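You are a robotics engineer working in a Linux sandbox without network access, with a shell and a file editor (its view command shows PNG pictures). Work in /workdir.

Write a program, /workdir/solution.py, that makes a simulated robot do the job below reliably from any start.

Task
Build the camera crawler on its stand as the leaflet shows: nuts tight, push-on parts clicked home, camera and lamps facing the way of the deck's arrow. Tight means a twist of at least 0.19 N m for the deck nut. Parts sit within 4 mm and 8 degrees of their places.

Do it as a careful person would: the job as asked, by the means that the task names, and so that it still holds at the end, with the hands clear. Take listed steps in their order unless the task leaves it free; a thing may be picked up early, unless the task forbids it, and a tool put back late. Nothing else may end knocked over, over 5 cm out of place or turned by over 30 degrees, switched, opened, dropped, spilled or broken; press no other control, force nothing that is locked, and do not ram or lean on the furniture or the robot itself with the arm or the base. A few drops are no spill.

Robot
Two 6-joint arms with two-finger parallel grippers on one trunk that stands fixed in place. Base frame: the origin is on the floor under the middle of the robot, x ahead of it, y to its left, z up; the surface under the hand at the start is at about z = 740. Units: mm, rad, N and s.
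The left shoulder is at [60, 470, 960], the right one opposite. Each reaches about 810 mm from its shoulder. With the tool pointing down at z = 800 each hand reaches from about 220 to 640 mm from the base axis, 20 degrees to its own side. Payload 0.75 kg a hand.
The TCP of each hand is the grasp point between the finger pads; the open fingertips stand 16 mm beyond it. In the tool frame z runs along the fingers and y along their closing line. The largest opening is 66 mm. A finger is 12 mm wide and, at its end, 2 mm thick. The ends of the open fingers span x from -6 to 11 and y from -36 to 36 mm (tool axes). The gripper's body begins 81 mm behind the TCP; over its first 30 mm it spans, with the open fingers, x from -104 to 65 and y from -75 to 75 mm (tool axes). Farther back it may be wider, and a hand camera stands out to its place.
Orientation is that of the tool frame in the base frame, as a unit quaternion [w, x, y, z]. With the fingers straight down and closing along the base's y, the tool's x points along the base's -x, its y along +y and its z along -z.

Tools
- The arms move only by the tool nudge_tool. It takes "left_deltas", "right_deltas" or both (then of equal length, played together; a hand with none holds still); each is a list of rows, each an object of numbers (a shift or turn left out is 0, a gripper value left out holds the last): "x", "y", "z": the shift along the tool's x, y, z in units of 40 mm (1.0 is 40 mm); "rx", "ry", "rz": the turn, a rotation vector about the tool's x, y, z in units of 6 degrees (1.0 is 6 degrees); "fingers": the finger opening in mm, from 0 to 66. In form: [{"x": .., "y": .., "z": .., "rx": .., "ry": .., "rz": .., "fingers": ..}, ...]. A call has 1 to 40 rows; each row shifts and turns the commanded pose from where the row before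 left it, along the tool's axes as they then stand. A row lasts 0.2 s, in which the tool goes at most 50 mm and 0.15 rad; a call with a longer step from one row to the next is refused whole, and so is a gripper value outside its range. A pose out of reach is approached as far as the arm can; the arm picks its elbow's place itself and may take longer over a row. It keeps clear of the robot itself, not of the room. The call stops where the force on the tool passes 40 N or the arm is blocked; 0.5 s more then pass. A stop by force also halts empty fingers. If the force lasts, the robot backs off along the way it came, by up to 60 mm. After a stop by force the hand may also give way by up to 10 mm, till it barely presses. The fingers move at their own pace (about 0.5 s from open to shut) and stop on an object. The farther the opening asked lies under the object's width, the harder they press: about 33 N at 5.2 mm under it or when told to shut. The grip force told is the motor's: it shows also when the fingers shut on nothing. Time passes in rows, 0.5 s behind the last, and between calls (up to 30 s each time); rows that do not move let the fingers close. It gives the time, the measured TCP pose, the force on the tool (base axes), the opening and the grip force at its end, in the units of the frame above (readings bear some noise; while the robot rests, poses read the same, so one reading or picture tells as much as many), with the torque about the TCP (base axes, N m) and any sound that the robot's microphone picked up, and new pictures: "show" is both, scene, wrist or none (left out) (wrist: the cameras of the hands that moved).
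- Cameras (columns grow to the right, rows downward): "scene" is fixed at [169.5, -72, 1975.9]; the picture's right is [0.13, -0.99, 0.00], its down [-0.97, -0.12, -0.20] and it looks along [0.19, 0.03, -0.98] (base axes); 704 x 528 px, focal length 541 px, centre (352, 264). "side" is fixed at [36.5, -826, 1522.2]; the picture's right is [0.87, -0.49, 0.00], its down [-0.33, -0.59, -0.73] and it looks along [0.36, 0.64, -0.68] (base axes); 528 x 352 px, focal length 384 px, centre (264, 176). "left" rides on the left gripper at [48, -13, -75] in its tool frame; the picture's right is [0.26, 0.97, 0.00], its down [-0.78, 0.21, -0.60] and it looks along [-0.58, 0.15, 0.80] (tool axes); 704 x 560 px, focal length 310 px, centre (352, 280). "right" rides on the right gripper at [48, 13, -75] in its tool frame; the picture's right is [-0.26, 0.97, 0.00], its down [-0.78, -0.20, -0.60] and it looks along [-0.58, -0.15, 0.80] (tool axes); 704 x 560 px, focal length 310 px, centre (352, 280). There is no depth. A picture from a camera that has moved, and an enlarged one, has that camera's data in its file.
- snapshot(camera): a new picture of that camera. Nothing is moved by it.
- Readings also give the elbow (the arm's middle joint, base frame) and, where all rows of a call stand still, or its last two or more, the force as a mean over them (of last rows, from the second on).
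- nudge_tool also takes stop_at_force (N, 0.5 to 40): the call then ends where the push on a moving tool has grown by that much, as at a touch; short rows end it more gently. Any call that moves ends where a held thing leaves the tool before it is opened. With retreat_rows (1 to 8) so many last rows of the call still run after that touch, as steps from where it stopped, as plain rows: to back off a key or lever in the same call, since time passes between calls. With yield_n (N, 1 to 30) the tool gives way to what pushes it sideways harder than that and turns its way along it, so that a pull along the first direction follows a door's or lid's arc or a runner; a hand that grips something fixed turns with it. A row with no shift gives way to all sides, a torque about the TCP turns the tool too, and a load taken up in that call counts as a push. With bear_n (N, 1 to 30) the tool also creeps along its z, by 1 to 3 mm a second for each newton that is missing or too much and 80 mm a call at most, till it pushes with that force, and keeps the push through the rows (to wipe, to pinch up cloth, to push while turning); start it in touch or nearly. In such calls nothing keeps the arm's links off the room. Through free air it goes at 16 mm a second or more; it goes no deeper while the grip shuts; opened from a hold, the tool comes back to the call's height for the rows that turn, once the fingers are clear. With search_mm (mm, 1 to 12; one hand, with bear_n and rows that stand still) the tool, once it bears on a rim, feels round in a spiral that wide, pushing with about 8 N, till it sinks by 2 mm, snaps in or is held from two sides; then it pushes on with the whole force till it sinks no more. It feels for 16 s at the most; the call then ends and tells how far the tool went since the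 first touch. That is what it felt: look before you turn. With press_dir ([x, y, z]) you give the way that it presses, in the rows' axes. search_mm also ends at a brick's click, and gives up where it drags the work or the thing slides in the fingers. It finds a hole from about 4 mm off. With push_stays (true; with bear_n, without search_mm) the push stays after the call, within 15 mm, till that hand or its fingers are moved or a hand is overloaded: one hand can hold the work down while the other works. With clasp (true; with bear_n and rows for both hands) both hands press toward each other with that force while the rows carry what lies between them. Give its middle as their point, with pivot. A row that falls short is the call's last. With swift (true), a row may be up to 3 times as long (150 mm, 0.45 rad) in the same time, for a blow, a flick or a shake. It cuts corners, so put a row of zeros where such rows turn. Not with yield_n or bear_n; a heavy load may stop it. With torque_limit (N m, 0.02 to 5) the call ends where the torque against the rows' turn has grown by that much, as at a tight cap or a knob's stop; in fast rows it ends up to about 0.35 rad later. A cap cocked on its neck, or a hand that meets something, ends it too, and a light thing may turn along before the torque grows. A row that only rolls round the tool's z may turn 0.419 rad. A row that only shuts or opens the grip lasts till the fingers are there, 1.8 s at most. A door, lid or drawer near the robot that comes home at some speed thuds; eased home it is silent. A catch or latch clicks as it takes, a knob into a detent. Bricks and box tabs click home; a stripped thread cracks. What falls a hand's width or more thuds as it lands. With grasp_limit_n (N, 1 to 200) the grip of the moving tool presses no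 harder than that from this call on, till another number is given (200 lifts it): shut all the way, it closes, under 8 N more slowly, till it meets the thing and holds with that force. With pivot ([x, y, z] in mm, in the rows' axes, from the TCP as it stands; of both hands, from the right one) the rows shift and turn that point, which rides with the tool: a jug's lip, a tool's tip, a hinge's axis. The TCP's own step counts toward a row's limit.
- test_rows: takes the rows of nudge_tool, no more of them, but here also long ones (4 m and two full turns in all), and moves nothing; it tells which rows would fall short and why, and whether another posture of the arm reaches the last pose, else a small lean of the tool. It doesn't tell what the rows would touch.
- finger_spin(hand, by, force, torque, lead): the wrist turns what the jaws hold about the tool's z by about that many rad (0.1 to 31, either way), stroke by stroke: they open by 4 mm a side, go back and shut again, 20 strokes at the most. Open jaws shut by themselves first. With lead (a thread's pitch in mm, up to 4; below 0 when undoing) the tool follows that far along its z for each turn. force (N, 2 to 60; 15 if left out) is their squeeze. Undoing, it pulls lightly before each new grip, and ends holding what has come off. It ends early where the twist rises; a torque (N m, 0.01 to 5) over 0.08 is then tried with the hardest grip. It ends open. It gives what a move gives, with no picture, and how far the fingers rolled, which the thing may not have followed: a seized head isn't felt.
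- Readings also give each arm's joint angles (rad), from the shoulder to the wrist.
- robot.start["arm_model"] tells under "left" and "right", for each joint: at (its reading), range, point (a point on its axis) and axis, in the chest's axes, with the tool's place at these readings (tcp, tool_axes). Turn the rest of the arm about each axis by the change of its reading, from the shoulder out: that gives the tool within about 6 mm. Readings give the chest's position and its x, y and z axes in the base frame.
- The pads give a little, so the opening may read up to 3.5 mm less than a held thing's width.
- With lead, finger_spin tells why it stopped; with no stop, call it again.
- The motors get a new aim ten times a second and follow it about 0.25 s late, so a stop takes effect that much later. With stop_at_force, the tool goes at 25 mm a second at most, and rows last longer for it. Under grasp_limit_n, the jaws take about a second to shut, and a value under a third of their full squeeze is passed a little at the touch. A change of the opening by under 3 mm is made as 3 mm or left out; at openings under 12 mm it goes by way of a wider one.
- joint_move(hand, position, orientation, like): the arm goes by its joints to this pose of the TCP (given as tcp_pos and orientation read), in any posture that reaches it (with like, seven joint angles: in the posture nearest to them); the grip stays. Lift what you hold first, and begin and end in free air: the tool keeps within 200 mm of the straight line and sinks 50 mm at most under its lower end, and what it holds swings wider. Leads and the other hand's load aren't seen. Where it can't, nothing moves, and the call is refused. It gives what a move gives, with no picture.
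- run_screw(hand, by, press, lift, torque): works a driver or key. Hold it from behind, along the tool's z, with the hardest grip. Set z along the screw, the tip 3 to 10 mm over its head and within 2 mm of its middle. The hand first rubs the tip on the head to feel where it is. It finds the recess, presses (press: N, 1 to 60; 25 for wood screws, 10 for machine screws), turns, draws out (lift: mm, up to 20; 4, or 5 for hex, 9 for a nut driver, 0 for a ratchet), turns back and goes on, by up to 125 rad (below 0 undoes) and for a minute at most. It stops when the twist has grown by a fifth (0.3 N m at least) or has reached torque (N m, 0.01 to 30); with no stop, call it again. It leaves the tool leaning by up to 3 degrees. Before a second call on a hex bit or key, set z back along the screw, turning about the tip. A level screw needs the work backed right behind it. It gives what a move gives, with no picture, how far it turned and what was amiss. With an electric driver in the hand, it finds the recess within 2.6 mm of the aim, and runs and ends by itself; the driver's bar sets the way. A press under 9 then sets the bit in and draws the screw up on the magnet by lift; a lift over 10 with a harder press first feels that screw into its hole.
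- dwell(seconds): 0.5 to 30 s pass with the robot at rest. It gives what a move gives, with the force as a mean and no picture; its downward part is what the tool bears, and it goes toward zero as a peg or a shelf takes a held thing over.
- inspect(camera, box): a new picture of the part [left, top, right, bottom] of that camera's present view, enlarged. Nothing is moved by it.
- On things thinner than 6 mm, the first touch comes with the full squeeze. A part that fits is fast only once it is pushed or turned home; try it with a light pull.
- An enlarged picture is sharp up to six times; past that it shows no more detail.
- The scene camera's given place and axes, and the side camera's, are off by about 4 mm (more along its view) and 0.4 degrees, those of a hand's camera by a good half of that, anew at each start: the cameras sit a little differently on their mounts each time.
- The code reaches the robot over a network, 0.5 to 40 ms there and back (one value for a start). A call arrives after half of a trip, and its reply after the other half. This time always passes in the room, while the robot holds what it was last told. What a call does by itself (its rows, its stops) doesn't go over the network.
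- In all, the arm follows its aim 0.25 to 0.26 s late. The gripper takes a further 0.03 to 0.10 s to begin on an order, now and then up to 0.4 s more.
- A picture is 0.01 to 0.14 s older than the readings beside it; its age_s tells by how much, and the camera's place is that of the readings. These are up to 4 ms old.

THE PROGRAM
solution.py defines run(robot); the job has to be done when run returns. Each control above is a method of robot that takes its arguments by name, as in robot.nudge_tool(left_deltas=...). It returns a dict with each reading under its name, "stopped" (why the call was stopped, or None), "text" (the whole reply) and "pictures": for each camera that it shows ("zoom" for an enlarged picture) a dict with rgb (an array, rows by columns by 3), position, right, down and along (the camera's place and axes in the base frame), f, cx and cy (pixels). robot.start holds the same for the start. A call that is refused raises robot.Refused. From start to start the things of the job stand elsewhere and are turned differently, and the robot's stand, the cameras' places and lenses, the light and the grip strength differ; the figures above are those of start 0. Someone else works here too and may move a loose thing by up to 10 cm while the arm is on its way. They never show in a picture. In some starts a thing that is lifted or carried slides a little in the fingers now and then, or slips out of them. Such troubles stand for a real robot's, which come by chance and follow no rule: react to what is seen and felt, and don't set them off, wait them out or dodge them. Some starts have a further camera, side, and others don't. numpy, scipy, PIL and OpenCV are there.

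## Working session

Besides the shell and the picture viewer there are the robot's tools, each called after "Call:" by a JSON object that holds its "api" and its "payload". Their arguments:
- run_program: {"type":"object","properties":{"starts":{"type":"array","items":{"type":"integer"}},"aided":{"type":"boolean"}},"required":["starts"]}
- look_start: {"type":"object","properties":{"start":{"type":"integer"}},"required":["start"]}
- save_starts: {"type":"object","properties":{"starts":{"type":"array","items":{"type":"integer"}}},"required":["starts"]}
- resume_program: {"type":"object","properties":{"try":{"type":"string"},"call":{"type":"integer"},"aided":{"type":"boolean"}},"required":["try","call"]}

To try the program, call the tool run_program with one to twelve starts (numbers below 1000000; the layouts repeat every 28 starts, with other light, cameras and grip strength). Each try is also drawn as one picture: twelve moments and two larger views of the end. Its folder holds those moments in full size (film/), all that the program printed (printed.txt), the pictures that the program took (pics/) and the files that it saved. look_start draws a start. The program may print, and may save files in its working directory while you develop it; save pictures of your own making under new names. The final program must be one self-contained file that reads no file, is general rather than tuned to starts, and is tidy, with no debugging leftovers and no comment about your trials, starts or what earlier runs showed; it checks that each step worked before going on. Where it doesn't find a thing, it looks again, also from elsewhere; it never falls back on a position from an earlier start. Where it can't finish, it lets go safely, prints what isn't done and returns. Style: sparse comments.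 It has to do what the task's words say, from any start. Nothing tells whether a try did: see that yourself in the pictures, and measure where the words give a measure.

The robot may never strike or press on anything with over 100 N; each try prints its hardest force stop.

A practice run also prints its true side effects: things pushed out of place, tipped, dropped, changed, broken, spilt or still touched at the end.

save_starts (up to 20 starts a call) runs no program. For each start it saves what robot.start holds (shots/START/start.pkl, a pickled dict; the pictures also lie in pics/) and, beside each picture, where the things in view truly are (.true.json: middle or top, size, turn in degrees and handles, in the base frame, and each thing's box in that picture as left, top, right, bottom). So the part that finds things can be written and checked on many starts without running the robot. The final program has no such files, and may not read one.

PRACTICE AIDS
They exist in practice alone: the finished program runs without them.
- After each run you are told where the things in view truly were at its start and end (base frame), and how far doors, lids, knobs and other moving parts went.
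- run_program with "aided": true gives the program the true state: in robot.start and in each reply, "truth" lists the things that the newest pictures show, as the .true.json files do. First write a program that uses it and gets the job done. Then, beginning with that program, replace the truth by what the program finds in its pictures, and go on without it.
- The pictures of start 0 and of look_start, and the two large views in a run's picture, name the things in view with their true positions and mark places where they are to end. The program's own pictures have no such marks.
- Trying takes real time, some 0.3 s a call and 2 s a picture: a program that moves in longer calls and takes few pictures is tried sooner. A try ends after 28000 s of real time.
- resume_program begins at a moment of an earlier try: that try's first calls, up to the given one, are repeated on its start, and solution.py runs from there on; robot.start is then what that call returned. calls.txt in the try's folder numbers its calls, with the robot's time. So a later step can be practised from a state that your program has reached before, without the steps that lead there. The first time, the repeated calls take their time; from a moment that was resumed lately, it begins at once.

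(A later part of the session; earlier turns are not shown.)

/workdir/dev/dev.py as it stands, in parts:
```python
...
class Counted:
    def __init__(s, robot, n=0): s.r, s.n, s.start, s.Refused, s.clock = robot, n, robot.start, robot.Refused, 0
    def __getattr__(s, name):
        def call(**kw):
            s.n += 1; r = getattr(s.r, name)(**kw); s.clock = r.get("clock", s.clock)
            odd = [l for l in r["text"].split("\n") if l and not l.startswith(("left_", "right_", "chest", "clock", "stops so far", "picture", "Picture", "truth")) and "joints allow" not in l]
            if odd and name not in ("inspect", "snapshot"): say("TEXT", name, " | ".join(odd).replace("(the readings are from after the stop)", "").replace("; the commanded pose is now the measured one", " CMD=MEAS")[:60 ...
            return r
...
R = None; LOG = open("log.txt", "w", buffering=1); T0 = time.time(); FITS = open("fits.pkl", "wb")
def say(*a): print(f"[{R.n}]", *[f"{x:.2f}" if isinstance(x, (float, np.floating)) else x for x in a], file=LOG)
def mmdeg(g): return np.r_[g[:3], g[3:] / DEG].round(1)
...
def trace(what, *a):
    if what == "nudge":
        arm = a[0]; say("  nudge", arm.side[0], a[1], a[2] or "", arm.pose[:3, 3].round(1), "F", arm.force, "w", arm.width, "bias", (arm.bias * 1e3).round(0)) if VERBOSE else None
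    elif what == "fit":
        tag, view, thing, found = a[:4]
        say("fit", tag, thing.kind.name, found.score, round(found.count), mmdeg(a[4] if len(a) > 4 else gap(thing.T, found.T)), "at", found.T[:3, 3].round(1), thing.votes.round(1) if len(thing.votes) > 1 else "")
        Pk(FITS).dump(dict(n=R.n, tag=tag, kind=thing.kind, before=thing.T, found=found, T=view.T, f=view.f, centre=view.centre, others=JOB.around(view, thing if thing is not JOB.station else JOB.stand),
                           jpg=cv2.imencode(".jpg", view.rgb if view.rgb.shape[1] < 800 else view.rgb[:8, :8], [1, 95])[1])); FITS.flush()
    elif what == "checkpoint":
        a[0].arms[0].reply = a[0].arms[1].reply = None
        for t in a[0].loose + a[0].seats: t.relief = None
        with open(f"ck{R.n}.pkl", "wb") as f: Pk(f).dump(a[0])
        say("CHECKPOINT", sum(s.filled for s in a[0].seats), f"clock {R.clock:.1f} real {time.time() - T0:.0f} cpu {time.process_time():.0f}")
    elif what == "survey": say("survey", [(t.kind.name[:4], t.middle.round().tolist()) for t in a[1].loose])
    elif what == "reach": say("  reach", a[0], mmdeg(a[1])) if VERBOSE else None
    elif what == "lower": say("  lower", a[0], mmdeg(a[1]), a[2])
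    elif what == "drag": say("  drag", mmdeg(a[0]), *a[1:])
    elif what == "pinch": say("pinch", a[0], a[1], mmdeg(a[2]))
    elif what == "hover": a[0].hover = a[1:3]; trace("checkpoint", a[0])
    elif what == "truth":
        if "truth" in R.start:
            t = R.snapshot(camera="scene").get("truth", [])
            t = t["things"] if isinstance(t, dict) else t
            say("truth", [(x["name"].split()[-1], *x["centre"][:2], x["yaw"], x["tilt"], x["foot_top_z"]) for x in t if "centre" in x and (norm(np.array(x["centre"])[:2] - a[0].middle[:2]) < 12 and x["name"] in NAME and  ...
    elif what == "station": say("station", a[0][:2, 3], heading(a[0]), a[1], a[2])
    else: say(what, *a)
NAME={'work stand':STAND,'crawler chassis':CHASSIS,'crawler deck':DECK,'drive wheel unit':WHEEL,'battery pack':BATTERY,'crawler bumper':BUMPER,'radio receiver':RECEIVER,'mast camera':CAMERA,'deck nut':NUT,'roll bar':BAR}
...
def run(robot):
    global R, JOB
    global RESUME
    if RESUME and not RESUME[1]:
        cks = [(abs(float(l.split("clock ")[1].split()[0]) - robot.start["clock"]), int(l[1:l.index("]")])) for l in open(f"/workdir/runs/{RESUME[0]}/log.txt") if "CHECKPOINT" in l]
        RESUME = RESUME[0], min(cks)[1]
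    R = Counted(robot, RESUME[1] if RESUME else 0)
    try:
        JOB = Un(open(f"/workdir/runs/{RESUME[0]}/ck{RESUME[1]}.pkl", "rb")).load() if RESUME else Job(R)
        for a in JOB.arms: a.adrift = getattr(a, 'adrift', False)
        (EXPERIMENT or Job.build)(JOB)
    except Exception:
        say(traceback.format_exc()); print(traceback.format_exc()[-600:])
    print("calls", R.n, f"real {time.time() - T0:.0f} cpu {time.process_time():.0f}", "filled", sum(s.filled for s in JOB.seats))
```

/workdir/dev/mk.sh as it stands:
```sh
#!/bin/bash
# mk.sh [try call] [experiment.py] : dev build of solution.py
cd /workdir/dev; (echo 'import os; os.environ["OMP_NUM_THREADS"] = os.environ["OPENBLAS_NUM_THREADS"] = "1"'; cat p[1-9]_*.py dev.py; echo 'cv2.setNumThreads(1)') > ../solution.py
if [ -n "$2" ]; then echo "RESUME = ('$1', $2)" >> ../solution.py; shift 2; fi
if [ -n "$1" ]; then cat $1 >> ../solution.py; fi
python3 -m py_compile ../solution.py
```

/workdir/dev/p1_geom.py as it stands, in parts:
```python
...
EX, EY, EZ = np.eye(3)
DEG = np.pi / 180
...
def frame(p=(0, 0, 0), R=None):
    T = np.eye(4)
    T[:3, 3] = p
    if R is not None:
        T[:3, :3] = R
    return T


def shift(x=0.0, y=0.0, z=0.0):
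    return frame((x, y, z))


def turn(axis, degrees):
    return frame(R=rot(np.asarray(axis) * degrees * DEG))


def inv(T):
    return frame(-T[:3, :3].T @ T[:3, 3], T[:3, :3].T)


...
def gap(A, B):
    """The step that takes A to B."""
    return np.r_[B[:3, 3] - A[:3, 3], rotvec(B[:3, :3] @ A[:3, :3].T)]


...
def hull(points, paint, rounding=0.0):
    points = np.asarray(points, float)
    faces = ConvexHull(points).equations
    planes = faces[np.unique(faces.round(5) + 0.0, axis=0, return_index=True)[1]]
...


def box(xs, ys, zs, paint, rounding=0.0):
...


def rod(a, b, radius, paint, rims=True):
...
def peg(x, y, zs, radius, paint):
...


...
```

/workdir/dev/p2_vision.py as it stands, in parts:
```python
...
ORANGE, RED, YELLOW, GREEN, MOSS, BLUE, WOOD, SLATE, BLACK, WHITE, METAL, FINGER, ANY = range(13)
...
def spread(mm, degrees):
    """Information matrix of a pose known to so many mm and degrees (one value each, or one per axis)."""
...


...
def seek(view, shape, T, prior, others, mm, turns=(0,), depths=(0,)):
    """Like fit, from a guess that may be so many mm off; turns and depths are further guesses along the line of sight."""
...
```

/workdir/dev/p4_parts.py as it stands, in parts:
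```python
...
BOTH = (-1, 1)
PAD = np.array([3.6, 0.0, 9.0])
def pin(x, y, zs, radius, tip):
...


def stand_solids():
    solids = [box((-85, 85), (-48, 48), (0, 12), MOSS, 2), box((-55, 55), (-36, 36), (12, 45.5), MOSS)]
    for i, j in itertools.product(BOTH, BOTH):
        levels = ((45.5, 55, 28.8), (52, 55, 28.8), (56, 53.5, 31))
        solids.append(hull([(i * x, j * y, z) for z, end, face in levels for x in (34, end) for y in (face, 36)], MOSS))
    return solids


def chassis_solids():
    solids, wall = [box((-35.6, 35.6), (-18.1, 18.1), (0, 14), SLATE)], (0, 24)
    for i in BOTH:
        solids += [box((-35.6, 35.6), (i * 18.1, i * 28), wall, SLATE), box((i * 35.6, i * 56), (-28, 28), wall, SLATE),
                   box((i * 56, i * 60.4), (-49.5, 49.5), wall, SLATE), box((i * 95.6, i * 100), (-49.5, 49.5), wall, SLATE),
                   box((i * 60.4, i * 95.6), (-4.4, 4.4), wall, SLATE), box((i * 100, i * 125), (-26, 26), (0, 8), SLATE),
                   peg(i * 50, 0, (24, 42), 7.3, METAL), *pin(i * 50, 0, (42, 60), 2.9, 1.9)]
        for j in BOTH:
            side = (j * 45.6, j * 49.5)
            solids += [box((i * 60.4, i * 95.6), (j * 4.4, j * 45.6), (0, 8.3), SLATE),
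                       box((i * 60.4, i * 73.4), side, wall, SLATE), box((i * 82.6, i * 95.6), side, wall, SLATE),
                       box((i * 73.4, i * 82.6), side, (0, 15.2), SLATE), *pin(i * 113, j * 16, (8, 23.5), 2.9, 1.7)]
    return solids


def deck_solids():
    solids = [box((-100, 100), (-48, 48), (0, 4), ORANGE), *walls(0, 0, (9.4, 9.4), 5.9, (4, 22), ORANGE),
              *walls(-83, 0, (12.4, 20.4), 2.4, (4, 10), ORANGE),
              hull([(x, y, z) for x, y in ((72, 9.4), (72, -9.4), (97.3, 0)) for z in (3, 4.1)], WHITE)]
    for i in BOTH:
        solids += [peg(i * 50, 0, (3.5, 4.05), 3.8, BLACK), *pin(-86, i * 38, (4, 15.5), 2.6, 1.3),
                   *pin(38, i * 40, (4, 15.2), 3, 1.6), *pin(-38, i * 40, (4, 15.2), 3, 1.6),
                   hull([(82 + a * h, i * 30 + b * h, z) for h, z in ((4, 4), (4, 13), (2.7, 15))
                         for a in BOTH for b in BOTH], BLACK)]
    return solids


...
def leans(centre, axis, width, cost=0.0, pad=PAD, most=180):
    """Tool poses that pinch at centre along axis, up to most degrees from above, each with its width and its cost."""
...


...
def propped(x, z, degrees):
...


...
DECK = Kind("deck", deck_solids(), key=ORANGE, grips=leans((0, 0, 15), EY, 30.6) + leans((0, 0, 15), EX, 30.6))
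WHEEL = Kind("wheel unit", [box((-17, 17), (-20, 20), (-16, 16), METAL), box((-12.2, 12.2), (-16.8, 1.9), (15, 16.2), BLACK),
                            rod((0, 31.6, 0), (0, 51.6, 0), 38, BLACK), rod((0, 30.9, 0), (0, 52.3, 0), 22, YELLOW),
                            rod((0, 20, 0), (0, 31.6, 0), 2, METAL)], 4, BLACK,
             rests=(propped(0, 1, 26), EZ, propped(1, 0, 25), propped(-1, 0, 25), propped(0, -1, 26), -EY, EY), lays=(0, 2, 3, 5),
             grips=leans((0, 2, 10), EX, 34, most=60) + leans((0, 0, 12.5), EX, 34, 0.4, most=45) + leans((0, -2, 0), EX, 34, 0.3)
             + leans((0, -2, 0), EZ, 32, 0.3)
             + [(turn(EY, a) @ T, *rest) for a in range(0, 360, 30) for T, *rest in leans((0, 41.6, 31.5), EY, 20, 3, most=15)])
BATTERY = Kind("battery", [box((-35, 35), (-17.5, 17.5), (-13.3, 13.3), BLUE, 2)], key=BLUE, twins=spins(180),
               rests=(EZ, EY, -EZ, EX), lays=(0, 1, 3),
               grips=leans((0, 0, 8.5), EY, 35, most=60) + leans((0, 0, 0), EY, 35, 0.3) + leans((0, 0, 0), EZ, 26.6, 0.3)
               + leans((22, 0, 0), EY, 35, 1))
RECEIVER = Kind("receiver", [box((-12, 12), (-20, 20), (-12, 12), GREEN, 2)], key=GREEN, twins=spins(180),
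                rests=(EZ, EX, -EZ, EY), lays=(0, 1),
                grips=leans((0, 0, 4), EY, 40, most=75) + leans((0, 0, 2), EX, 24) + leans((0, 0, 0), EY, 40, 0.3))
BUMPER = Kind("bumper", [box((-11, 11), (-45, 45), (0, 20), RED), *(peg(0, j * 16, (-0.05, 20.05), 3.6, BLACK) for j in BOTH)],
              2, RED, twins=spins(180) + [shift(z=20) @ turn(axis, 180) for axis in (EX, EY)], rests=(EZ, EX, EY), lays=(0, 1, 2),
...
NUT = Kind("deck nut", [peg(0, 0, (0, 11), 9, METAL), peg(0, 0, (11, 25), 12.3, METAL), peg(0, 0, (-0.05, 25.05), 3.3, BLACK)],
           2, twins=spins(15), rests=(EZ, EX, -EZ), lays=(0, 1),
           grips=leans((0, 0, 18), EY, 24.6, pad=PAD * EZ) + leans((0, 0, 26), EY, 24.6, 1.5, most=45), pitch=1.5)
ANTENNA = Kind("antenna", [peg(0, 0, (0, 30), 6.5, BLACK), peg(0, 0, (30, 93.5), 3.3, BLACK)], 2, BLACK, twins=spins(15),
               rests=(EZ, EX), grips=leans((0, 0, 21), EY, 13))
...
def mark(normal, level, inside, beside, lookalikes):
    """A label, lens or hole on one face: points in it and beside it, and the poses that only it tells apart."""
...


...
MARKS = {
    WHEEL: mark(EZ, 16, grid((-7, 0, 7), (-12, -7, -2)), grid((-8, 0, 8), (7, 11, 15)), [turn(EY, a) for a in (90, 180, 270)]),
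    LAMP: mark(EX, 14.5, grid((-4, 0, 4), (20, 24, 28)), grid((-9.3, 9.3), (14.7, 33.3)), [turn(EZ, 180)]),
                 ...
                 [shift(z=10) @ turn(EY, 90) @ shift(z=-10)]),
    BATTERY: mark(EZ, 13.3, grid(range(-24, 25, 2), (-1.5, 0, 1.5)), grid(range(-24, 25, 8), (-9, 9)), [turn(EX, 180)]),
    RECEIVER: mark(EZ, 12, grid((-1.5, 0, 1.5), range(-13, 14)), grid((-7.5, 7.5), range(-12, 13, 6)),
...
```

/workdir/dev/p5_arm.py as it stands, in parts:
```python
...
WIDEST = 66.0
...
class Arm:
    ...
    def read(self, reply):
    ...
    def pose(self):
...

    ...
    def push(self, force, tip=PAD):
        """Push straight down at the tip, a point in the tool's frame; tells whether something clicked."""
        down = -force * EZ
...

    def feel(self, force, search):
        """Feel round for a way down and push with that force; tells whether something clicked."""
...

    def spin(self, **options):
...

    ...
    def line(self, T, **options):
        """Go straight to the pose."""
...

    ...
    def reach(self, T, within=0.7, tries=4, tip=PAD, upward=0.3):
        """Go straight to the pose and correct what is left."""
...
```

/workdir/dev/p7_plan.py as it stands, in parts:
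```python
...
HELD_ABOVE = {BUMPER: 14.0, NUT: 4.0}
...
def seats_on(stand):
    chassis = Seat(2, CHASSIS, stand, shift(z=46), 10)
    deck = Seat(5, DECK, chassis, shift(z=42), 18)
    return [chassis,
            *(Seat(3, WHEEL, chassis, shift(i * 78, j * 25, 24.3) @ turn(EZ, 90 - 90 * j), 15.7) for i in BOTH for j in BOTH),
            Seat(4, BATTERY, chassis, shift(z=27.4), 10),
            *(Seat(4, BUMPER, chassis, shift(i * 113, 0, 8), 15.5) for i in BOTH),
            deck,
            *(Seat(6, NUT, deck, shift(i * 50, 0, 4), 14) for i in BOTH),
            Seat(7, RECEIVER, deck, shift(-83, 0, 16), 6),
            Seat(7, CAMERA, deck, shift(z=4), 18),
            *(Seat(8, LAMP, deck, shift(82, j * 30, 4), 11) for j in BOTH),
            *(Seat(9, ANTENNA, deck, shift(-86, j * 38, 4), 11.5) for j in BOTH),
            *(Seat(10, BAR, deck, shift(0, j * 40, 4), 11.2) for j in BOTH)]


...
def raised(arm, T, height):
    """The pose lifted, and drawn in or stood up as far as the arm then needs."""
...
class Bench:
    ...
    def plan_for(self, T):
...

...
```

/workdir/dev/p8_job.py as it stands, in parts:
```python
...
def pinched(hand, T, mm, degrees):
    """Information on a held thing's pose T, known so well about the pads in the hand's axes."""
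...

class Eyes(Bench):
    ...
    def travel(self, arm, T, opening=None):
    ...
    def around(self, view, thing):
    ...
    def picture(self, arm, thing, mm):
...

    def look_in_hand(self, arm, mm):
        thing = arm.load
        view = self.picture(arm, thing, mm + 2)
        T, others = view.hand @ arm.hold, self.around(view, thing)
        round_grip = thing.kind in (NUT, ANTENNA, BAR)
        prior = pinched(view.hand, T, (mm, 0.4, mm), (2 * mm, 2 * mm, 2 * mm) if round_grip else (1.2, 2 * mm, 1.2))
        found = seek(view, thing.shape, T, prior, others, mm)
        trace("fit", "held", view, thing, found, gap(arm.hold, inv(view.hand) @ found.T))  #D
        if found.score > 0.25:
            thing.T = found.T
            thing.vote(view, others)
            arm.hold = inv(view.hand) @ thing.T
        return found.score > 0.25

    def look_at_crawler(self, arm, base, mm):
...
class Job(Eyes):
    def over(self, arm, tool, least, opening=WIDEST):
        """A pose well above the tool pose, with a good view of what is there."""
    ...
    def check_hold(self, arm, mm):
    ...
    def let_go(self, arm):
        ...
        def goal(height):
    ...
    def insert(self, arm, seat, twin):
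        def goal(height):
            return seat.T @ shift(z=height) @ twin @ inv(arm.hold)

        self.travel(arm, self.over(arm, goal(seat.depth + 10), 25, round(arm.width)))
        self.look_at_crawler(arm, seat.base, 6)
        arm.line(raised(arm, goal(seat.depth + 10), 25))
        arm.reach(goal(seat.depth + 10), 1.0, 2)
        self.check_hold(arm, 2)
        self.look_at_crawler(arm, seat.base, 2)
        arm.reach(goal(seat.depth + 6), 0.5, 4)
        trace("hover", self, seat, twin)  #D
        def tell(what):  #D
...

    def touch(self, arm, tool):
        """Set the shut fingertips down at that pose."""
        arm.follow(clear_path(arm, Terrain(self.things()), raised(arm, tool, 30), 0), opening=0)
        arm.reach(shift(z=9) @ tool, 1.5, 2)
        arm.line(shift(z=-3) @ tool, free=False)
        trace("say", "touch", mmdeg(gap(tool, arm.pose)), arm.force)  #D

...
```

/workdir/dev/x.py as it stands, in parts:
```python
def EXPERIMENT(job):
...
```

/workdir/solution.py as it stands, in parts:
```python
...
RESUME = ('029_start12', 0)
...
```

```bash
cd /workdir/dev; python3 - <<'E'
s=open('p4_parts.py').read()
def rep(a,b,n=1):
    global s
    assert s.count(a)>=1,a
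    s=s.replace(a,b)
rep("(12, 45.5), MOSS","(12, 46), MOSS"); rep("((45.5, 55, 28.8), (52, 55, 28.8)","((46, 55, 28.8), (52.4, 55, 28.8)")
rep("box((-35.6, 35.6), (-18.1, 18.1), (0, 14), SLATE)], (0, 24)","box((-35.7, 35.7), (-18.2, 18.2), (0, 14), SLATE)], (0, 26)")
rep("box((-35.6, 35.6), (i * 18.1, i * 28), wall, SLATE), box((i * 35.6, i * 56)","box((-35.7, 35.7), (i * 18.2, i * 28), wall, SLATE), box((i * 35.7, i * 56)")
rep("(-26, 26), (0, 8), SLATE","(-26, 26), (0, 10), SLATE")
rep("peg(i * 50, 0, (24, 42), 7.3, METAL), *pin(i * 50, 0, (42, 60), 2.9, 1.9)","peg(i * 50, 0, (26, 43.8), 7.4, METAL), *pin(i * 50, 0, (43.8, 61.3), 3, 1.9)")
rep("(0, 8.3), SLATE","(0, 10), SLATE"); rep("(0, 15.2), SLATE), *pin(i * 113, j * 16, (8, 23.5), 2.9, 1.7)","(0, 17.2), SLATE), *pin(i * 113, j * 16, (10, 25.5), 2.9, 2)")
rep("((4, 4), (4, 13), (2.7, 15))","((3.7, 4), (3.7, 13.7), (2.6, 15))")
rep("(3.5, 4.05), 3.8, BLACK), *pin(-86, i * 38, (4, 15.5), 2.6, 1.3)","(3.5, 4.05), 3.7, BLACK), *pin(-86, i * 38, (4, 15.4), 2.4, 1.2)")
rep("(4, 15.2), 3, 1.6)","(4, 15.1), 2.9, 1.5)")
rep("(-16, 16), METAL), box((-12.2, 12.2), (-16.8, 1.9), (15, 16.2), BLACK)","(-13.5, 15.6), METAL), box((-12.2, 12.2), (-16.8, 1.9), (15, 15.8), BLACK)")
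rep("rod((0, 31.6, 0), (0, 51.6, 0), 38, BLACK), rod((0, 30.9, 0), (0, 52.3, 0), 22, YELLOW)","rod((0, 31.4, 0), (0, 52, 0), 38, BLACK), rod((0, 30, 0), (0, 52.6, 0), 22, YELLOW)")
rep("rod((0, 20, 0), (0, 31.6, 0), 2, METAL)","rod((0, 20, 0), (0, 31.4, 0), 2, METAL)")
rep("propped(0, 1, 26), EZ, propped(1, 0, 25), propped(-1, 0, 25), propped(0, -1, 26)","propped(0, 1, 25.6), EZ, propped(1, 0, 22.5), propped(-1, 0, 22.5), propped(0, -1, 23.8)")
rep("leans((0, -2, 0), EZ, 32, 0.3)","leans((0, -2, 1), EZ, 29.5, 0.3)")
rep("leans((0, 41.6, 31.5), EY, 20, 3","leans((0, 41.7, 31.5), EY, 20.6, 3")
rep("[box((-35, 35), (-17.5, 17.5), (-13.3, 13.3), BLUE, 2)]","[bevelled(35, 17.5, 13.5, 1.5, BLUE)]")
rep("EZ, 26.6, 0.3","EZ, 27, 0.3")
rep("[box((-12, 12), (-20, 20), (-12, 12), GREEN, 2)]","[bevelled(12, 20, 12, 1.4, GREEN)]")
rep("(-0.05, 20.05), 3.6, BLACK","(-0.05, 20.05), 3.3, BLACK")
rep("mark(EZ, 16, grid","mark(EZ, 15.7, grid"); rep("mark(EZ, 13.3,","mark(EZ, 13.5,")
rep("def stand_solids","""def bevelled(x, y, z, bevel, paint):
    return hull([(i * (x - b), j * (y - b), k * (z - bevel + b)) for i, j, k in itertools.product(BOTH, repeat=3)
                 for b in (0, bevel)], paint)


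def stand_solids""")
rep("[peg(0, 0, (0, 30), 6.5, BLACK), peg(0, 0, (30, 93.5), 3.3, BLACK)]","[peg(0, 0, (0, 30), 6.5, BLACK), peg(0, 0, (30, 92.3), 3.3, BLACK)]")
open('p4_parts.py','w').write(s)
s=open('p7_plan.py').read()
rep("chassis, shift(z=42), 18)","chassis, shift(z=43.8), 17.5)"); rep("24.3) @ turn(EZ, 90 - 90 * j), 15.7)","24) @ turn(EZ, 90 - 90 * j), 16)")
rep("shift(z=27.4), 10)","shift(z=27.5), 12)"); rep("shift(i * 113, 0, 8), 15.5)","shift(i * 113, 0, 10), 15.5)"); rep("shift(i * 50, 0, 4), 14)","shift(i * 50, 0, 4), 13.5)")
open('p7_plan.py','w').write(s)

s=open('p8_job.py').read()
rep('''        prior = pinched(view.hand, T, (mm, 0.4, mm), (2 * mm, 2 * mm, 2 * mm) if round_grip else (1.2, 2 * mm, 1.2))
        found = seek(view, thing.shape, T, prior, others, mm)
''','''        prior = pinched(view.hand, T, (mm, 0.4, mm), (2 * mm, 2 * mm, 2 * mm) if round_grip else (1.2, 2 * mm, 1.2))
        fits = [seek(view, thing.shape, view.hand @ frame(PAD) @ turn(EY, a) @ frame(-PAD) @ arm.hold, prior, others, mm) for a in pivots]
        found = max(zip(fits, pivots), key=lambda f: f[0].score * (1 - 0.003 * abs(f[1])))[0]
''')
rep("def look_in_hand(self, arm, mm):","def look_in_hand(self, arm, mm, pivots=(0,)):")
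rep("view = self.picture(arm, thing, mm + 2)\n        T, others","view = self.picture(arm, thing, mm + 2 + max(pivots) * DEG * thing.shape.reach)\n        T, others")
a=s.index("        self.travel(arm, self.over(arm, goal(seat.depth + 10), 25, round"); b=s.index("    def touch(self")
s=s[:a]+'''        def height():
            return (inv(seat.T) @ arm.pose @ arm.hold @ inv(twin))[2, 3]

        def tell(what):  #D
            trace("say", what, seat.kind.name, mmdeg(gap(seat.T @ twin, arm.pose @ arm.hold)), "F", arm.force, "w", arm.width, f"t {R.clock:.0f}")  #D

        floor, tip = HELD_ABOVE.get(seat.kind, 0), (arm.hold @ inv(twin))[:3, 3]
        self.travel(arm, self.over(arm, goal(seat.depth + 10), 25, round(arm.width)))
        self.look_at_crawler(arm, seat.base, 6)
        arm.line(raised(arm, goal(seat.depth + 10), 25))
        for attempt in range(4):
            arm.reach(goal(seat.depth + 8), 1.0, 2)
            self.check_hold(arm, 2)
            self.look_at_crawler(arm, seat.base, 2)
            trace("relative", arm.load, seat)  #D
            arm.reach(goal(seat.depth + 3.5), 0.5, 4, tip)
            trace("hover", self, seat, twin)  #D
            tell("hover")  #D
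            felt = False
            while height() > floor + 2:
                wanted = max(min(height() - 5, seat.depth - 4), floor - 1)
                arm.line(goal(wanted), free=False)
                tell(f"down {wanted:.0f}")  #D
                if height() > max(wanted + 2.5, floor + 2):
                    if felt:
                        break
                    felt = True
                    arm.feel(12, 4)
                    tell("felt")  #D
            self.look_in_hand(arm, 3, (0, -7, 7, -15, 15))
            tell("seen")  #D
            if height() < max(floor + 2, seat.depth - 3) or seat.kind is NUT:
                break
            arm.line(shift(z=seat.depth + 8 - height()) @ arm.pose)
        if seat.kind is NUT:
            trace("checkpoint", self)  #D
            for _ in range(3):
                arm.spin(by=31, lead=1.5, torque=0.25, force=15)
                tell("spun")  #D
                if "stopped" in arm.reply["text"]:
                    break
        elif seat.step > 6:
            for force in (8, 14, 20):
                clicked = arm.push(force)
                tell(f"pushed {force}")  #D
                if clicked:
                    break
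        thing = arm.load
        arm.line(arm.pose, free=False)
        self.let_go(arm)
        self.loose.remove(thing)
        seat.filled = True
        self.travel(arm, self.over(arm, goal(0), 50), WIDEST)
        view = self.picture(arm, seat, 10)
        found = seek(view, seat.shape, seat.T, spread(4, 4), self.around(view, seat), 6)
        trace("fit", "seated", view, seat, found, gap(seat.T, found.T))  #D
        trace("truth", seat)  #D

'''+s[b:]
open('p8_job.py','w').write(s)
s=open('dev.py').read()
rep('''s.clock = r.get("clock", s.clock)''','''s.clock = r.get("clock", s.clock); s.truth = r.get("truth") or s.truth''')
rep('''s.r, s.n, s.start,''','''s.truth = None; s.r, s.n, s.start,''')
rep('''    elif what == "station"''','''    elif what == "relative":
        if R.truth:
            t = R.truth["things"] if isinstance(R.truth, dict) else R.truth
            near = lambda thing: min([np.array(x["centre"]) - thing.middle for x in t if NAME.get(x["name"]) is thing.kind], key=norm, default=None)
            e1, e2 = near(a[0]), near(a[1].base)
            if e1 is not None and e2 is not None: say("RELERR", a[0].kind.name, (e1 - e2).round(1), "tool", ((e1 - e2) @ next(x for x in JOB.arms if x.load).pose[:3, :3]).round(1), "base", e2.round(1))
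    elif what == "station"''')
rep("        (EXPERIMENT or","        if RESUME and RESUME[0] < '031' and JOB.station and not JOB.seats[0].filled: JOB.plan_for(JOB.station.T)\n        (EXPERIMENT or")
open('dev.py','w').write(s)
E
./mk.sh 024_start12 214
```

```text
(no output)
```

Call:
{"api": "resume_program", "payload": {"try": "024_start12", "call": 214, "aided": true}}

```text
start 12: the program ran to its end; ended at 2073 s after 827 calls; force stops 0; side effects: none; picture: runs/031_start12/film.png
truly, at the start (base frame, mm): work stand middle [515.0, 44.0, 768.0], turned 174.0 degrees; crawler chassis middle [512.0, 469.0, 779.0], turned -111.0 degrees; drive wheel unit middle [479.0, -151.0, 787.0], turned -90.0 degrees; drive wheel unit middle [479.0, -239.0, 787.0], turned -90.0 degrees; drive wheel unit middle [569.0, -151.0, 787.0], turned -90.0 degrees; drive wheel unit middle [569.0, -239.0, 787.0], turned -90.0 degrees; battery pack middle [356.0, 345.0, 762.0], turned -98.0 degrees; crawler bumper middle [325.0, 56.0, 750.0], turned 95.0 degrees; crawler bumper middle [660.0, -437.0, 750.0], turned 85.0 degrees; crawler deck middle [500.0, 257.0, 769.0], turned -13.0 degrees; roll bar middle [467.0, -313.0, 799.0], turned 0.0 degrees; roll bar middle [467.0, -359.0, 799.0], turned 0.0 degrees; radio receiver middle [352.0, 168.0, 752.0], turned -91.0 degrees; mast camera middle [360.0, -429.0, 759.0], turned -162.0 degrees; deck nut middle [313.0, 5.0, 752.0], turned 124.0 degrees; deck nut middle [388.0, -311.0, 761.0], turned 70.0 degrees
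truly, at the end (base frame, mm): work stand middle [396.0, -32.0, 768.0], turned 167.0 degrees; crawler chassis middle [396.0, -33.0, 816.0], turned 167.0 degrees; drive wheel unit middle [330.0, 24.0, 810.0], turned 167.0 degrees; drive wheel unit middle [464.0, -89.0, 810.0], turned -13.0 degrees; drive wheel unit middle [481.0, -10.0, 810.0], turned 167.0 degrees; drive wheel unit middle [312.0, -55.0, 810.0], turned -13.0 degrees; battery pack middle [396.0, -33.0, 813.0], turned -13.0 degrees; crawler bumper middle [286.0, -9.0, 806.0], turned -13.0 degrees; crawler bumper middle [506.0, -57.0, 806.0], turned 168.0 degrees; crawler deck middle [395.0, -34.0, 842.0], turned 168.0 degrees; roll bar middle [559.0, 92.0, 746.0], turned 85.0 degrees; roll bar middle [385.0, -82.0, 880.0], turned -12.0 degrees; radio receiver middle [476.0, -52.0, 847.0], turned -12.0 degrees; mast camera middle [391.0, -37.0, 876.0], turned 168.0 degrees; deck nut middle [445.0, -44.0, 852.0], turned -34.0 degrees; deck nut middle [348.0, -22.0, 852.0], turned -101.0 degrees
calls 1041 real 935 cpu 56 filled 19
```

```bash
cd /workdir/runs; grep -v "fit \(look\|held\|stays\|base\)\|CHECKP\|pinch\|anchor\|survey" 031_start12/log.txt | sed "s/('stand'[^)]*), //; s/ | stopped in row 5.*: it / /; s/nudge_tool the//; s/ F \[[^]]* \([-0-9.]*\) *\] w / F\1 /" | cut -c1-170 | head -150
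```

```text
[234] RELERR chassis [ 0.3  1.  -0.7] tool [0.1 1.1 0.7] base [-2.3 -0.3 -0.2]
[238] say hover chassis [ 0.2 -0.2 11.7  0.2 -0.5  0. ] F-3.7 55.60 t 471
[239] say down 6 chassis [-1.   0.4  7.4  0.   0.   0.1] F-3.6 55.60 t 472
[240] say down 2 chassis [-0.5 -0.4  7.2 -0.1  0.1  0.1] F-2.4 55.60 t 474
[241] TEXT  left tool went since the first touch: [0.8, 1.1, -0.6]
[241] say felt chassis [ 0.7 -1.1 -0.2 -2.5 -0.6 -0.7] F9.6 55.60 t 492
[242] say seen chassis [-0.5 -0.6  0.8 -1.7  0.2 -0.4] F9.6 55.60 t 492
[250] fit seated chassis 0.80 585 [-1.2  0.9  0.5 -0.3  0.   0.3] at [397.2 -31.9 786.6] 
[251] truth [('chassis', 396.0, -32.0, 167.0, 0, [786.0, 847.0])] model [398.4 -32.8 816.8] 167
[270] RELERR wheel unit [ 0.3 -0.1  1.2] tool [ 0.  -0.3 -1.2] base [-1.6  0.6 -0.7]
[271] say hover wheel unit [ 0.1 -0.1 20.9 -0.1  0.2  0. ] F 33.30 t 532
[272] say down 12 wheel unit [ 1.5  1.1 15.1  0.2 -0.3  0.1] F3.1 33.30 t 533
[273] TEXT  right tool went since the first touch: [-1.5, -1.1, -15.0] sank and bears again, or is held from two sides CMD=MEAS
[273] say felt wheel unit [ 0.6  0.7 -0.   1.4 -1.  -0.1] F3.8 33.30 t 541
[274] say seen wheel unit [ 0.4  0.3  0.2  0.1 -0.4 -0.1] F3.8 33.30 t 541
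[282] fit seated wheel unit 0.67 211 [ 1.1  0.4 -1.   0.6  2.1  0.3] at [469.4 -73.7 808.9] [0. 0. 0. 0.]
[283] truth [('chassis', 396.0, -33.0, 168.0, 0, [786.0, 847.0]), ('unit', 464.0, -88.0, -12.0, 0, [772.0, 848.0])] model [464.7 -90.  809.9] 167
[303] RELERR wheel unit [0.6 0.4 0.3] tool [-0.5 -0.6 -0.3] base [-2.3  0.1 -0.9]
[305] say hover wheel unit [ 0.3  0.1 19.  -0.2 -0.1  0. ] F-1.6 33.30 t 582
[306] say down 12 wheel unit [ 0.  -0.6 13.1  0.1 -0.   0.1] F-1.5 33.30 t 583
[307] say down 8 wheel unit [ 0.3  1.  13.2  0.4 -0.2 -0.2] F1.4 33.30 t 584
[308] TEXT  right tool went since the first touch: [-0.1, -0.5, -13.5] sank and bears again, or is held from two sides CMD=MEAS
[308] say felt wheel unit [ 0.3  0.3 -0.3 -0.9  0.1 -0.4] F4.3 33.30 t 590
[309] say seen wheel unit [ 0.3  0.3 -0.3 -1.8  0.2  0. ] F4.3 33.30 t 590
[317] fit seated wheel unit 0.66 212 [-0.1  1.5 -0.5  0.8  2.3  0.4] at [316.7 -39.7 809.7] [0. 0. 0. 0.]
[318] truth [('chassis', 397.0, -32.0, 167.0, 0, [786.0, 847.0]), ('unit', 312.0, -55.0, -12.0, 0, [772.0, 848.0])] model [313.3 -57.1 810.2] 168
[338] RELERR wheel unit [-0.  -0.5  0.1] tool [-0.5  0.1 -0.1] base [-2.1 -0.1 -0.7]
[342] say hover wheel unit [-1.2 -1.  18.9 -0.7  0.1 -0. ] F-3.1 33.30 t 636
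[343] say down 12 wheel unit [ 0.1  0.6 14.7  0.2 -0.1  0.1] F1.5 33.30 t 638
[344] TEXT  right tool went since the first touch: [-0.8, -1.3, -14.4] sank and bears again, or is held from two sides CMD=MEAS
[344] say felt wheel unit [-0.4 -0.2  0.2  1.1 -0.7  0. ] F5.2 33.30 t 646
[345] say seen wheel unit [-0.4 -0.5 -0.   0.1 -0.6  0.1] F5.2 33.30 t 646
[353] fit seated wheel unit 0.77 190 [ 0.2  0.8 -0.2  1.1 -0.6 -0.4] at [328.7  10.3 810. ] [0. 0. 0. 0.]
[354] truth [('chassis', 396.0, -33.0, 167.0, 0, [786.0, 847.0]), ('unit', 330.0, 25.0, 167.0, 0, [772.0, 848.0])] model [332.   25.4 810.2] -13
[396] RELERR wheel unit [-0.5 -1.2  1.5] tool [ 0.8  0.2 -1.7] base [-2.1  0.6 -0.6]
[400] say hover wheel unit [-0.9 -1.  19.2  0.2  0.3  0.2] F-1.7 33.40 t 727
[401] say down 12 wheel unit [ 0.5 -0.9 15.   0.  -0.   0.2] F-2.3 33.40 t 728
[402] TEXT  right tool went since the first touch: [-1.7, 0.2, -12.4] sank and bears again, or is held from two sides CMD=MEAS
[402] say felt wheel unit [ 0.5  1.3  2.9  0.9 -1.2 -0.3] F3.2 33.30 t 739
[403] say down -1 wheel unit [ 1.2  2.8 12.8  0.6 -0.7  0.1] F-3.3 33.30 t 740
[404] say seen wheel unit [ 1.   2.6 13.  -1.1 -0.3 -0.3] F-3.3 33.30 t 740
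[412] fit seated wheel unit 0.72 230 [ 1.3  3.  -3.1 -1.1  0.6  0.5] at [481.  -23.6 806.6] [0. 0. 0. 0.]
[413] truth [('chassis', 397.0, -32.0, 168.0, 0, [786.0, 847.0]), ('unit', 481.0, -9.0, 168.0, 0, [772.0, 848.0])] model [483.3 -10.8 809.7] -13
[434] RELERR battery [-0.2  0.1  0.1] tool [ 0.2  0.1 -0.1] base [-1.4  0.1 -1. ]
[438] say hover battery [ 0.1 -0.1 16.8 -0.3  0.3  0. ] F-0.7 34.30 t 790
[439] say down 8 battery [-0.8  0.4  5.7  0.2  0.   0.1] F-3.2 34.30 t 791
[440] say down 1 battery [-1.  -0.7  0.7 -0.   0.2 -0. ] F-1.2 34.30 t 792
[441] say seen battery [-1.1 -0.7  0.8 -0.1  0.2 -0.1] F-1.2 34.30 t 792
[448] fit seated battery 0.81 166 [-1.   0.4  0.7  0.1  0.2 -0.2] at [397.5 -31.7 814.6] [0. 0.]
[449] truth [('chassis', 397.0, -32.0, 168.0, 0, [786.0, 847.0]), ('pack', 396.0, -32.0, -12.0, 0, [800.0, 827.0])] model [398.4 -32.1 813.9] 168
[466] RELERR bumper [-0.5 -0.1  2.2] tool [-0.1 -0.5 -2.2] base [-1.8 -0.2 -1.1]
[469] say hover bumper [-0.  -0.2 18.3  0.4  0.2 -0.1] F0.7 20.00 t 832
[470] say down 13 bumper [ 1.1 -0.8 14.7  0.  -0.2 -0.1] F0.9 19.90 t 834
[471] say seen bumper [ 1.1 -0.8 14.5 -0.2 -0.1 -0.1] F0.9 19.90 t 834
[478] fit seated bumper 0.33 136 [ 0.1  0.4  1.1  3.3 -1.1 -0.9] at [288.4  -7.2 797.8] [0. 0.]
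[479] truth [('chassis', 397.0, -32.0, 168.0, 0, [786.0, 847.0]), ('bumper', 286.0, -8.0, -13.0, 0, [796.0, 816.0])] model [288.4  -7.6 806.7] 168
[500] RELERR bumper [-0.3  1.9  2.1] tool [-2.6  0.8 -0.9] base [-1.4  0.7 -0.3]
[501] say hover bumper [ 0.3 -0.3 19.1  0.2 -0.1  0.2] F-0.3 20.00 t 876
[502] say down 13 bumper [ 1.2 -1.4 14.2 -0.1  0.  -0.3] F0.2 20.00 t 878
[503] say seen bumper [ 1.2 -0.5 14.8  1.9 -0.4  0.3] F0.2 20.00 t 878
[510] fit seated bumper 0.47 144 [ 1.2 -0.2  0.1 -0.4 -2.   0.1] at [509.9 -57.4 795.7] [0. 0.]
[511] truth [('chassis', 397.0, -32.0, 168.0, 0, [786.0, 847.0]), ('bumper', 510.0, -57.0, 168.0, 18, [805.0, 831.0])] model [508.7 -57.2 805.6] 167
[534] RELERR deck [-0.6 -0.  -0.9] tool [-0.7  0.2  0.7] base [-1.4  0.7 -0.3]
[538] say hover deck [-0.1  0.2 20.  -0.   0.  -0. ] F-2.3 29.90 t 932
[539] say down 14 deck [-0.1  1.1 16.9  0.1  0.   0.1] F-2.7 29.90 t 933
[540] TEXT  left tool went since the first touch: [0.3, -0.1, -15.4] sank and bears again, or is held from two sides CMD=MEAS
[540] say felt deck [ 1.1 -1.5  1.3 -0.4 -0.   0.1] F1.4 29.90 t 936
[541] say seen deck [ 1.  -1.5  1.3 -0.2  0.5  0.1] F1.4 29.90 t 936
[549] fit seated deck 0.55 434 [ 1.2 -0.9  1.   0.1  0.3  0. ] at [399.5 -33.6 830.4] 
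[550] truth [('chassis', 397.0, -32.0, 167.0, 0, [786.0, 847.0]), ('deck', 397.0, -33.0, 167.0, 0, [830.0, 852.0])] model [398.4 -32.7 840.4] 167
[570] RELERR deck nut [ 0.3 -0.8  0.1] tool [ 0.6 -0.6 -0.1] base [-2.4  0.8 -0.1]
[572] say hover deck nut [-0.2 -0.2 16.7  0.   0.2  0. ] F0.1 22.10 t 979
[573] say down 10 deck nut [ 0.4  0.  13.1  0.2 -0.1  0. ] F3.9 22.10 t 980
[574] TEXT  right tool went since the first touch: [-2.0, 0.1, -10.1] sank and bears again, or is held from two sides CMD=MEAS
[574] say felt deck nut [-0.5  1.7  2.6  2.1 -1.1 -0.2] F0.2 22.10 t 998
[575] say seen deck nut [-0.5  1.6  5.   1.2 -0.1 -1.3] F0.2 22.10 t 998
[576] TEXT finger_spin fingers rolled: 3.334 | strokes: 5
[576] say spun deck nut [  1.8   2.9  13.4  -2.7  -6.4 176.4] F1.7 65.70 t 1089
[577] TEXT finger_spin fingers rolled: 0.052 | strokes: 3
[577] say spun deck nut [  2.6   3.8  10.3  -2.   -6.3 176.2] F3.4 65.50 t 1156
[578] TEXT finger_spin fingers rolled: 0.052 | strokes: 3
[578] say spun deck nut [ -2.4   7.2   5.7   0.6  -5.3 176.1] F2.1 65.70 t 1223
[586] fit seated deck nut 0.63 83 [-0.4  0.8  3.7  0.2  0.2  0. ] at [350.2 -22.1 837.9] 
[587] truth [('chassis', 397.0, -33.0, 168.0, 0, [786.0, 847.0]), ('nut', 348.0, -22.0, -101.0, 0, [839.0, 864.0])] model [350.6 -22.8 846.6] 167
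[609] RELERR deck nut [-1.   0.6 -0.3] tool [0.2 1.1 0.3] base [-1.2  0.4 -0. ]
[613] say hover deck nut [-0.2 -0.2 16.4 -0.1  0.3  0.1] F-1.2 22.20 t 1272
[614] say down 10 deck nut [-1.3 -0.4  7.1 -0.2  0.3  0.2] F-0.3 22.10 t 1274
[615] say down 3 deck nut [-0.8  0.3  6.   0.2 -0.2 -0. ] F3.1 22.10 t 1276
[616] TEXT  right tool went since the first touch: [-0.1, -0.8, -0.6]
[616] say felt deck nut [-0.   0.9  5.1  2.5 -1.6  1.5] F5.9 22.10 t 1293
[617] say seen deck nut [-0.4  0.1  5.4  0.7 -0.3  0.4] F5.9 22.10 t 1293
[618] TEXT finger_spin fingers rolled: 2.67 | strokes: 5 | stopped: the arm has no room for the strokes
[618] say spun deck nut [  -0.4    2.3    4.4    3.8    6.8 -176.5] F2.1 24.20 t 1321
[626] fit seated deck nut 0.61 78 [-0.2  0.1  4.1  0.2 -0.4  0. ] at [447.7 -44.3 838.2] 
[627] truth [('chassis', 396.0, -33.0, 167.0, 0, [786.0, 847.0]), ('nut', 445.0, -44.0, -34.0, 0, [840.0, 865.0])] model [447.9 -44.4 846.5] 167
[650] RELERR receiver [ 0.2 -0.3 -0.7] tool [-0.1  0.2  0.7] base [-2.1  0.3 -0.4]
[654] say hover receiver [ 0.5 -0.9 10.4 -0.5 -0.1 -0.4] F-1.1 38.70 t 1382
[655] say down 2 receiver [ 1.5 -0.6  4.7 -0.2 -0.4 -0. ] F1.4 38.70 t 1384
[656] TEXT  left tool went since the first touch: [-4.0, 0.3, -3.7]
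[656] say felt receiver [-1.  -2.1  0.8 -0.7 -1.5 -0.1] F10.3 38.70 t 1402
[657] say seen receiver [-0.9 -2.1  1.  -0.8 -1.6 -0.4] F10.3 38.70 t 1402
[658] say pushed 8 receiver [-1.  -1.8  1.  -0.9 -1.2 -0.2] F14.9 38.70 t 1403
[659] say pushed 14 receiver [-1.  -1.7  1.  -1.  -1.2 -0.2] F18.4 38.70 t 1405
[660] say pushed 20 receiver [ 0.  -1.8  0.1 -1.4 -1.  -0.2] F23.9 38.70 t 1406
[661] TEXT nudge_tool heard: snap
[668] fit seated receiver 0.66 115 [ 0.4 -1.   1.4  0.8 -1.7 -0.1] at [480.1 -53.2 847.7] [0. 0. 0. 0.]
[669] truth [('chassis', 396.0, -33.0, 167.0, 0, [786.0, 847.0]), ('receiver', 478.0, -53.0, -13.0, 0, [834.0, 858.0])] model [479.8 -52.2 846.3] 167
[690] RELERR mast camera [ 0.3 -0.1 -0.7] tool [ 0.4 -0.4  0.6] base [-2.6  0.2  1.1]
[694] say hover mast camera [ 0.6 -0.4 18.4 -0.2 -0.2 -0.3] F-1.6 59.10 t 1453
[695] say down 13 mast camera [-2.3 -0.3 11.   0.   0.3  0.2] F-2.2 59.10 t 1454
[696] say down 6 mast camera [-0.7 -0.1  4.4 -0.   0.1 -0.1] F 59.10 t 1456
[697] say down -1 mast camera [-0.   1.8  2.   0.7 -0.2  0.1] F 59.10 t 1457
[698] say seen mast camera [-0.   1.8  1.9  0.8 -0.1 -0.1] F 59.10 t 1457
[699] say pushed 8 mast camera [ 0.1  1.8  1.8  0.8 -0.3 -0. ] F12.2 59.10 t 1459
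[700] say pushed 14 mast camera [ 0.1  1.7  1.7  0.8 -0.3  0.1] F18.7 59.10 t 1460
[701] TEXT nudge_tool heard: snap
[701] say pushed 20 mast camera [ 0.   1.4  0.8  0.6 -0.3  0.2] F24.2 59.10 t 1461
[708] fit seated mast camera 0.16 16 [ 0.6  0.1  0.3 -0.2 -0.1  1.3] at [400.2 -33.1 833.3] 
[709] truth [('chassis', 396.0, -33.0, 167.0, 0, [786.0, 847.0]), ('camera', 393.0, -32.0, 167.0, 0, [834.0, 916.0])] model [395.7 -32.3 873.3] 166
[736] say hover lamp [ 1.8 -0.2 12.  -0.5 -0.   0.1] F-2.5 26.80 t 1521
[737] say down 7 lamp [ 1.   0.5  9.8  0.2  0.  -0.2] F0.6 26.80 t 1523
[738] TEXT  right tool went since the first touch: [1.9, 0.5, -1.8]
[738] say felt lamp [ 4.8  5.2  8.1  2.  -0.7 -2. ] F10.1 26.80 t 1540
[739] say down 3 lamp [ 2.7  3.9  8.1  0.8 -0.8  0.6] F4.1 26.80 t 1542
[740] say seen lamp [ 2.5  3.1  8.7 -2.1  0.1  0.7] F4.1 26.80 t 1542
[749] say hover lamp [-0.2 -0.4 12.7 -0.2  0.  -0.1] F0.5 26.80 t 1553
[750] say down 7 lamp [ 1.   1.7  9.6  0.6 -0.1 -0.3] F0.9 26.80 t 1554
[751] say down 4 lamp [ 1.5  2.8  9.2  1.  -0.2 -0.3] F 26.80 t 1555
[752] TEXT  right tool went since the first touch: [0.4, -1.0, -1.3]
[752] say felt lamp [ 4.   3.2  8.   1.9 -1.  -0.3] F9.2 26.80 t 1573
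[753] say down 3 lamp [ 5.2  3.7  7.6  1.1  0.1 -2.1] F3.5 26.80 t 1574
[754] say seen lamp [ 3.7 -0.4  9.3 -7.8  2.6 -2.4] F3.5 26.80 t 1574
[764] say hover lamp [ 0.5  0.3 12.6  0.1 -0.2 -0.1] F-0.4 26.80 t 1587
[765] say down 7 lamp [ 1.7  1.6 10.4  1.  -0.5 -0.3] F1.6 26.80 t 1588
[766] TEXT  right tool went since the first touch: [-5.8, 10.9, -9.8] sank and bears again, or is held from two sides CMD=MEAS
[766] say felt lamp [-3.3 14.7  0.8  3.1 -1.1 -0.3] F2.7 26.80 t 1602
[767] say seen lamp [-3.1 15.   0.7  1.7 -0.9 -0.4] F2.7 26.80 t 1602
[768] say pushed 8 lamp [-3.1 14.2  0.6  1.7 -0.9  0.2] F2.7 26.80 t 1604
[769] say pushed 14 lamp [-3.4 12.8 -0.2  1.5 -1.   0.9] F 26.80 t 1605
[770] say pushed 20 lamp [-3.7 11.6 -0.4  1.2 -1.2  1.8] F12.4 26.80 t 1606
[778] fit seated lamp 0.00 0 [-2.7  2.5  2.1 -1.2 -1.5 -0.2] at [311.9 -38.9 835.3] [0. 0.]
[779] truth [('chassis', 396.0, -33.0, 168.0, 0, [786.0, 847.0])] model [314.  -41.3 850.9] 166
[823] say hover lamp [-0.1  0.5 12.6 -0.1 -0.2 -0.1] F-0.5 22.80 t 1685
[824] say down 7 lamp [ 0.   1.7  8.4  0.6 -0.2 -0.1] F-2.2 22.80 t 1686
[825] say down 3 lamp [ 0.3  2.5  8.5  0.8 -0.2  0.4] F3.2 22.80 t 1688
[826] TEXT  right tool went since the first touch: [1.8, -0.1, -0.1]
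[826] say felt lamp [ 3.4  4.1  8.3  1.9 -0.9  0.2] F11.4 22.80 t 1705
[827] say down 3 lamp [ 2.8  3.2  8.2  1.  -0.8 -0.6] F7.8 22.80 t 1706
[828] say seen lamp [ 2.7  3.2  8.4  1.1 -0.8 -0.5] F7.8 22.80 t 1706
[837] say hover lamp [-0.2  0.7 13.4  0.3  0.1  0.1] F0.6 22.80 t 1718
```

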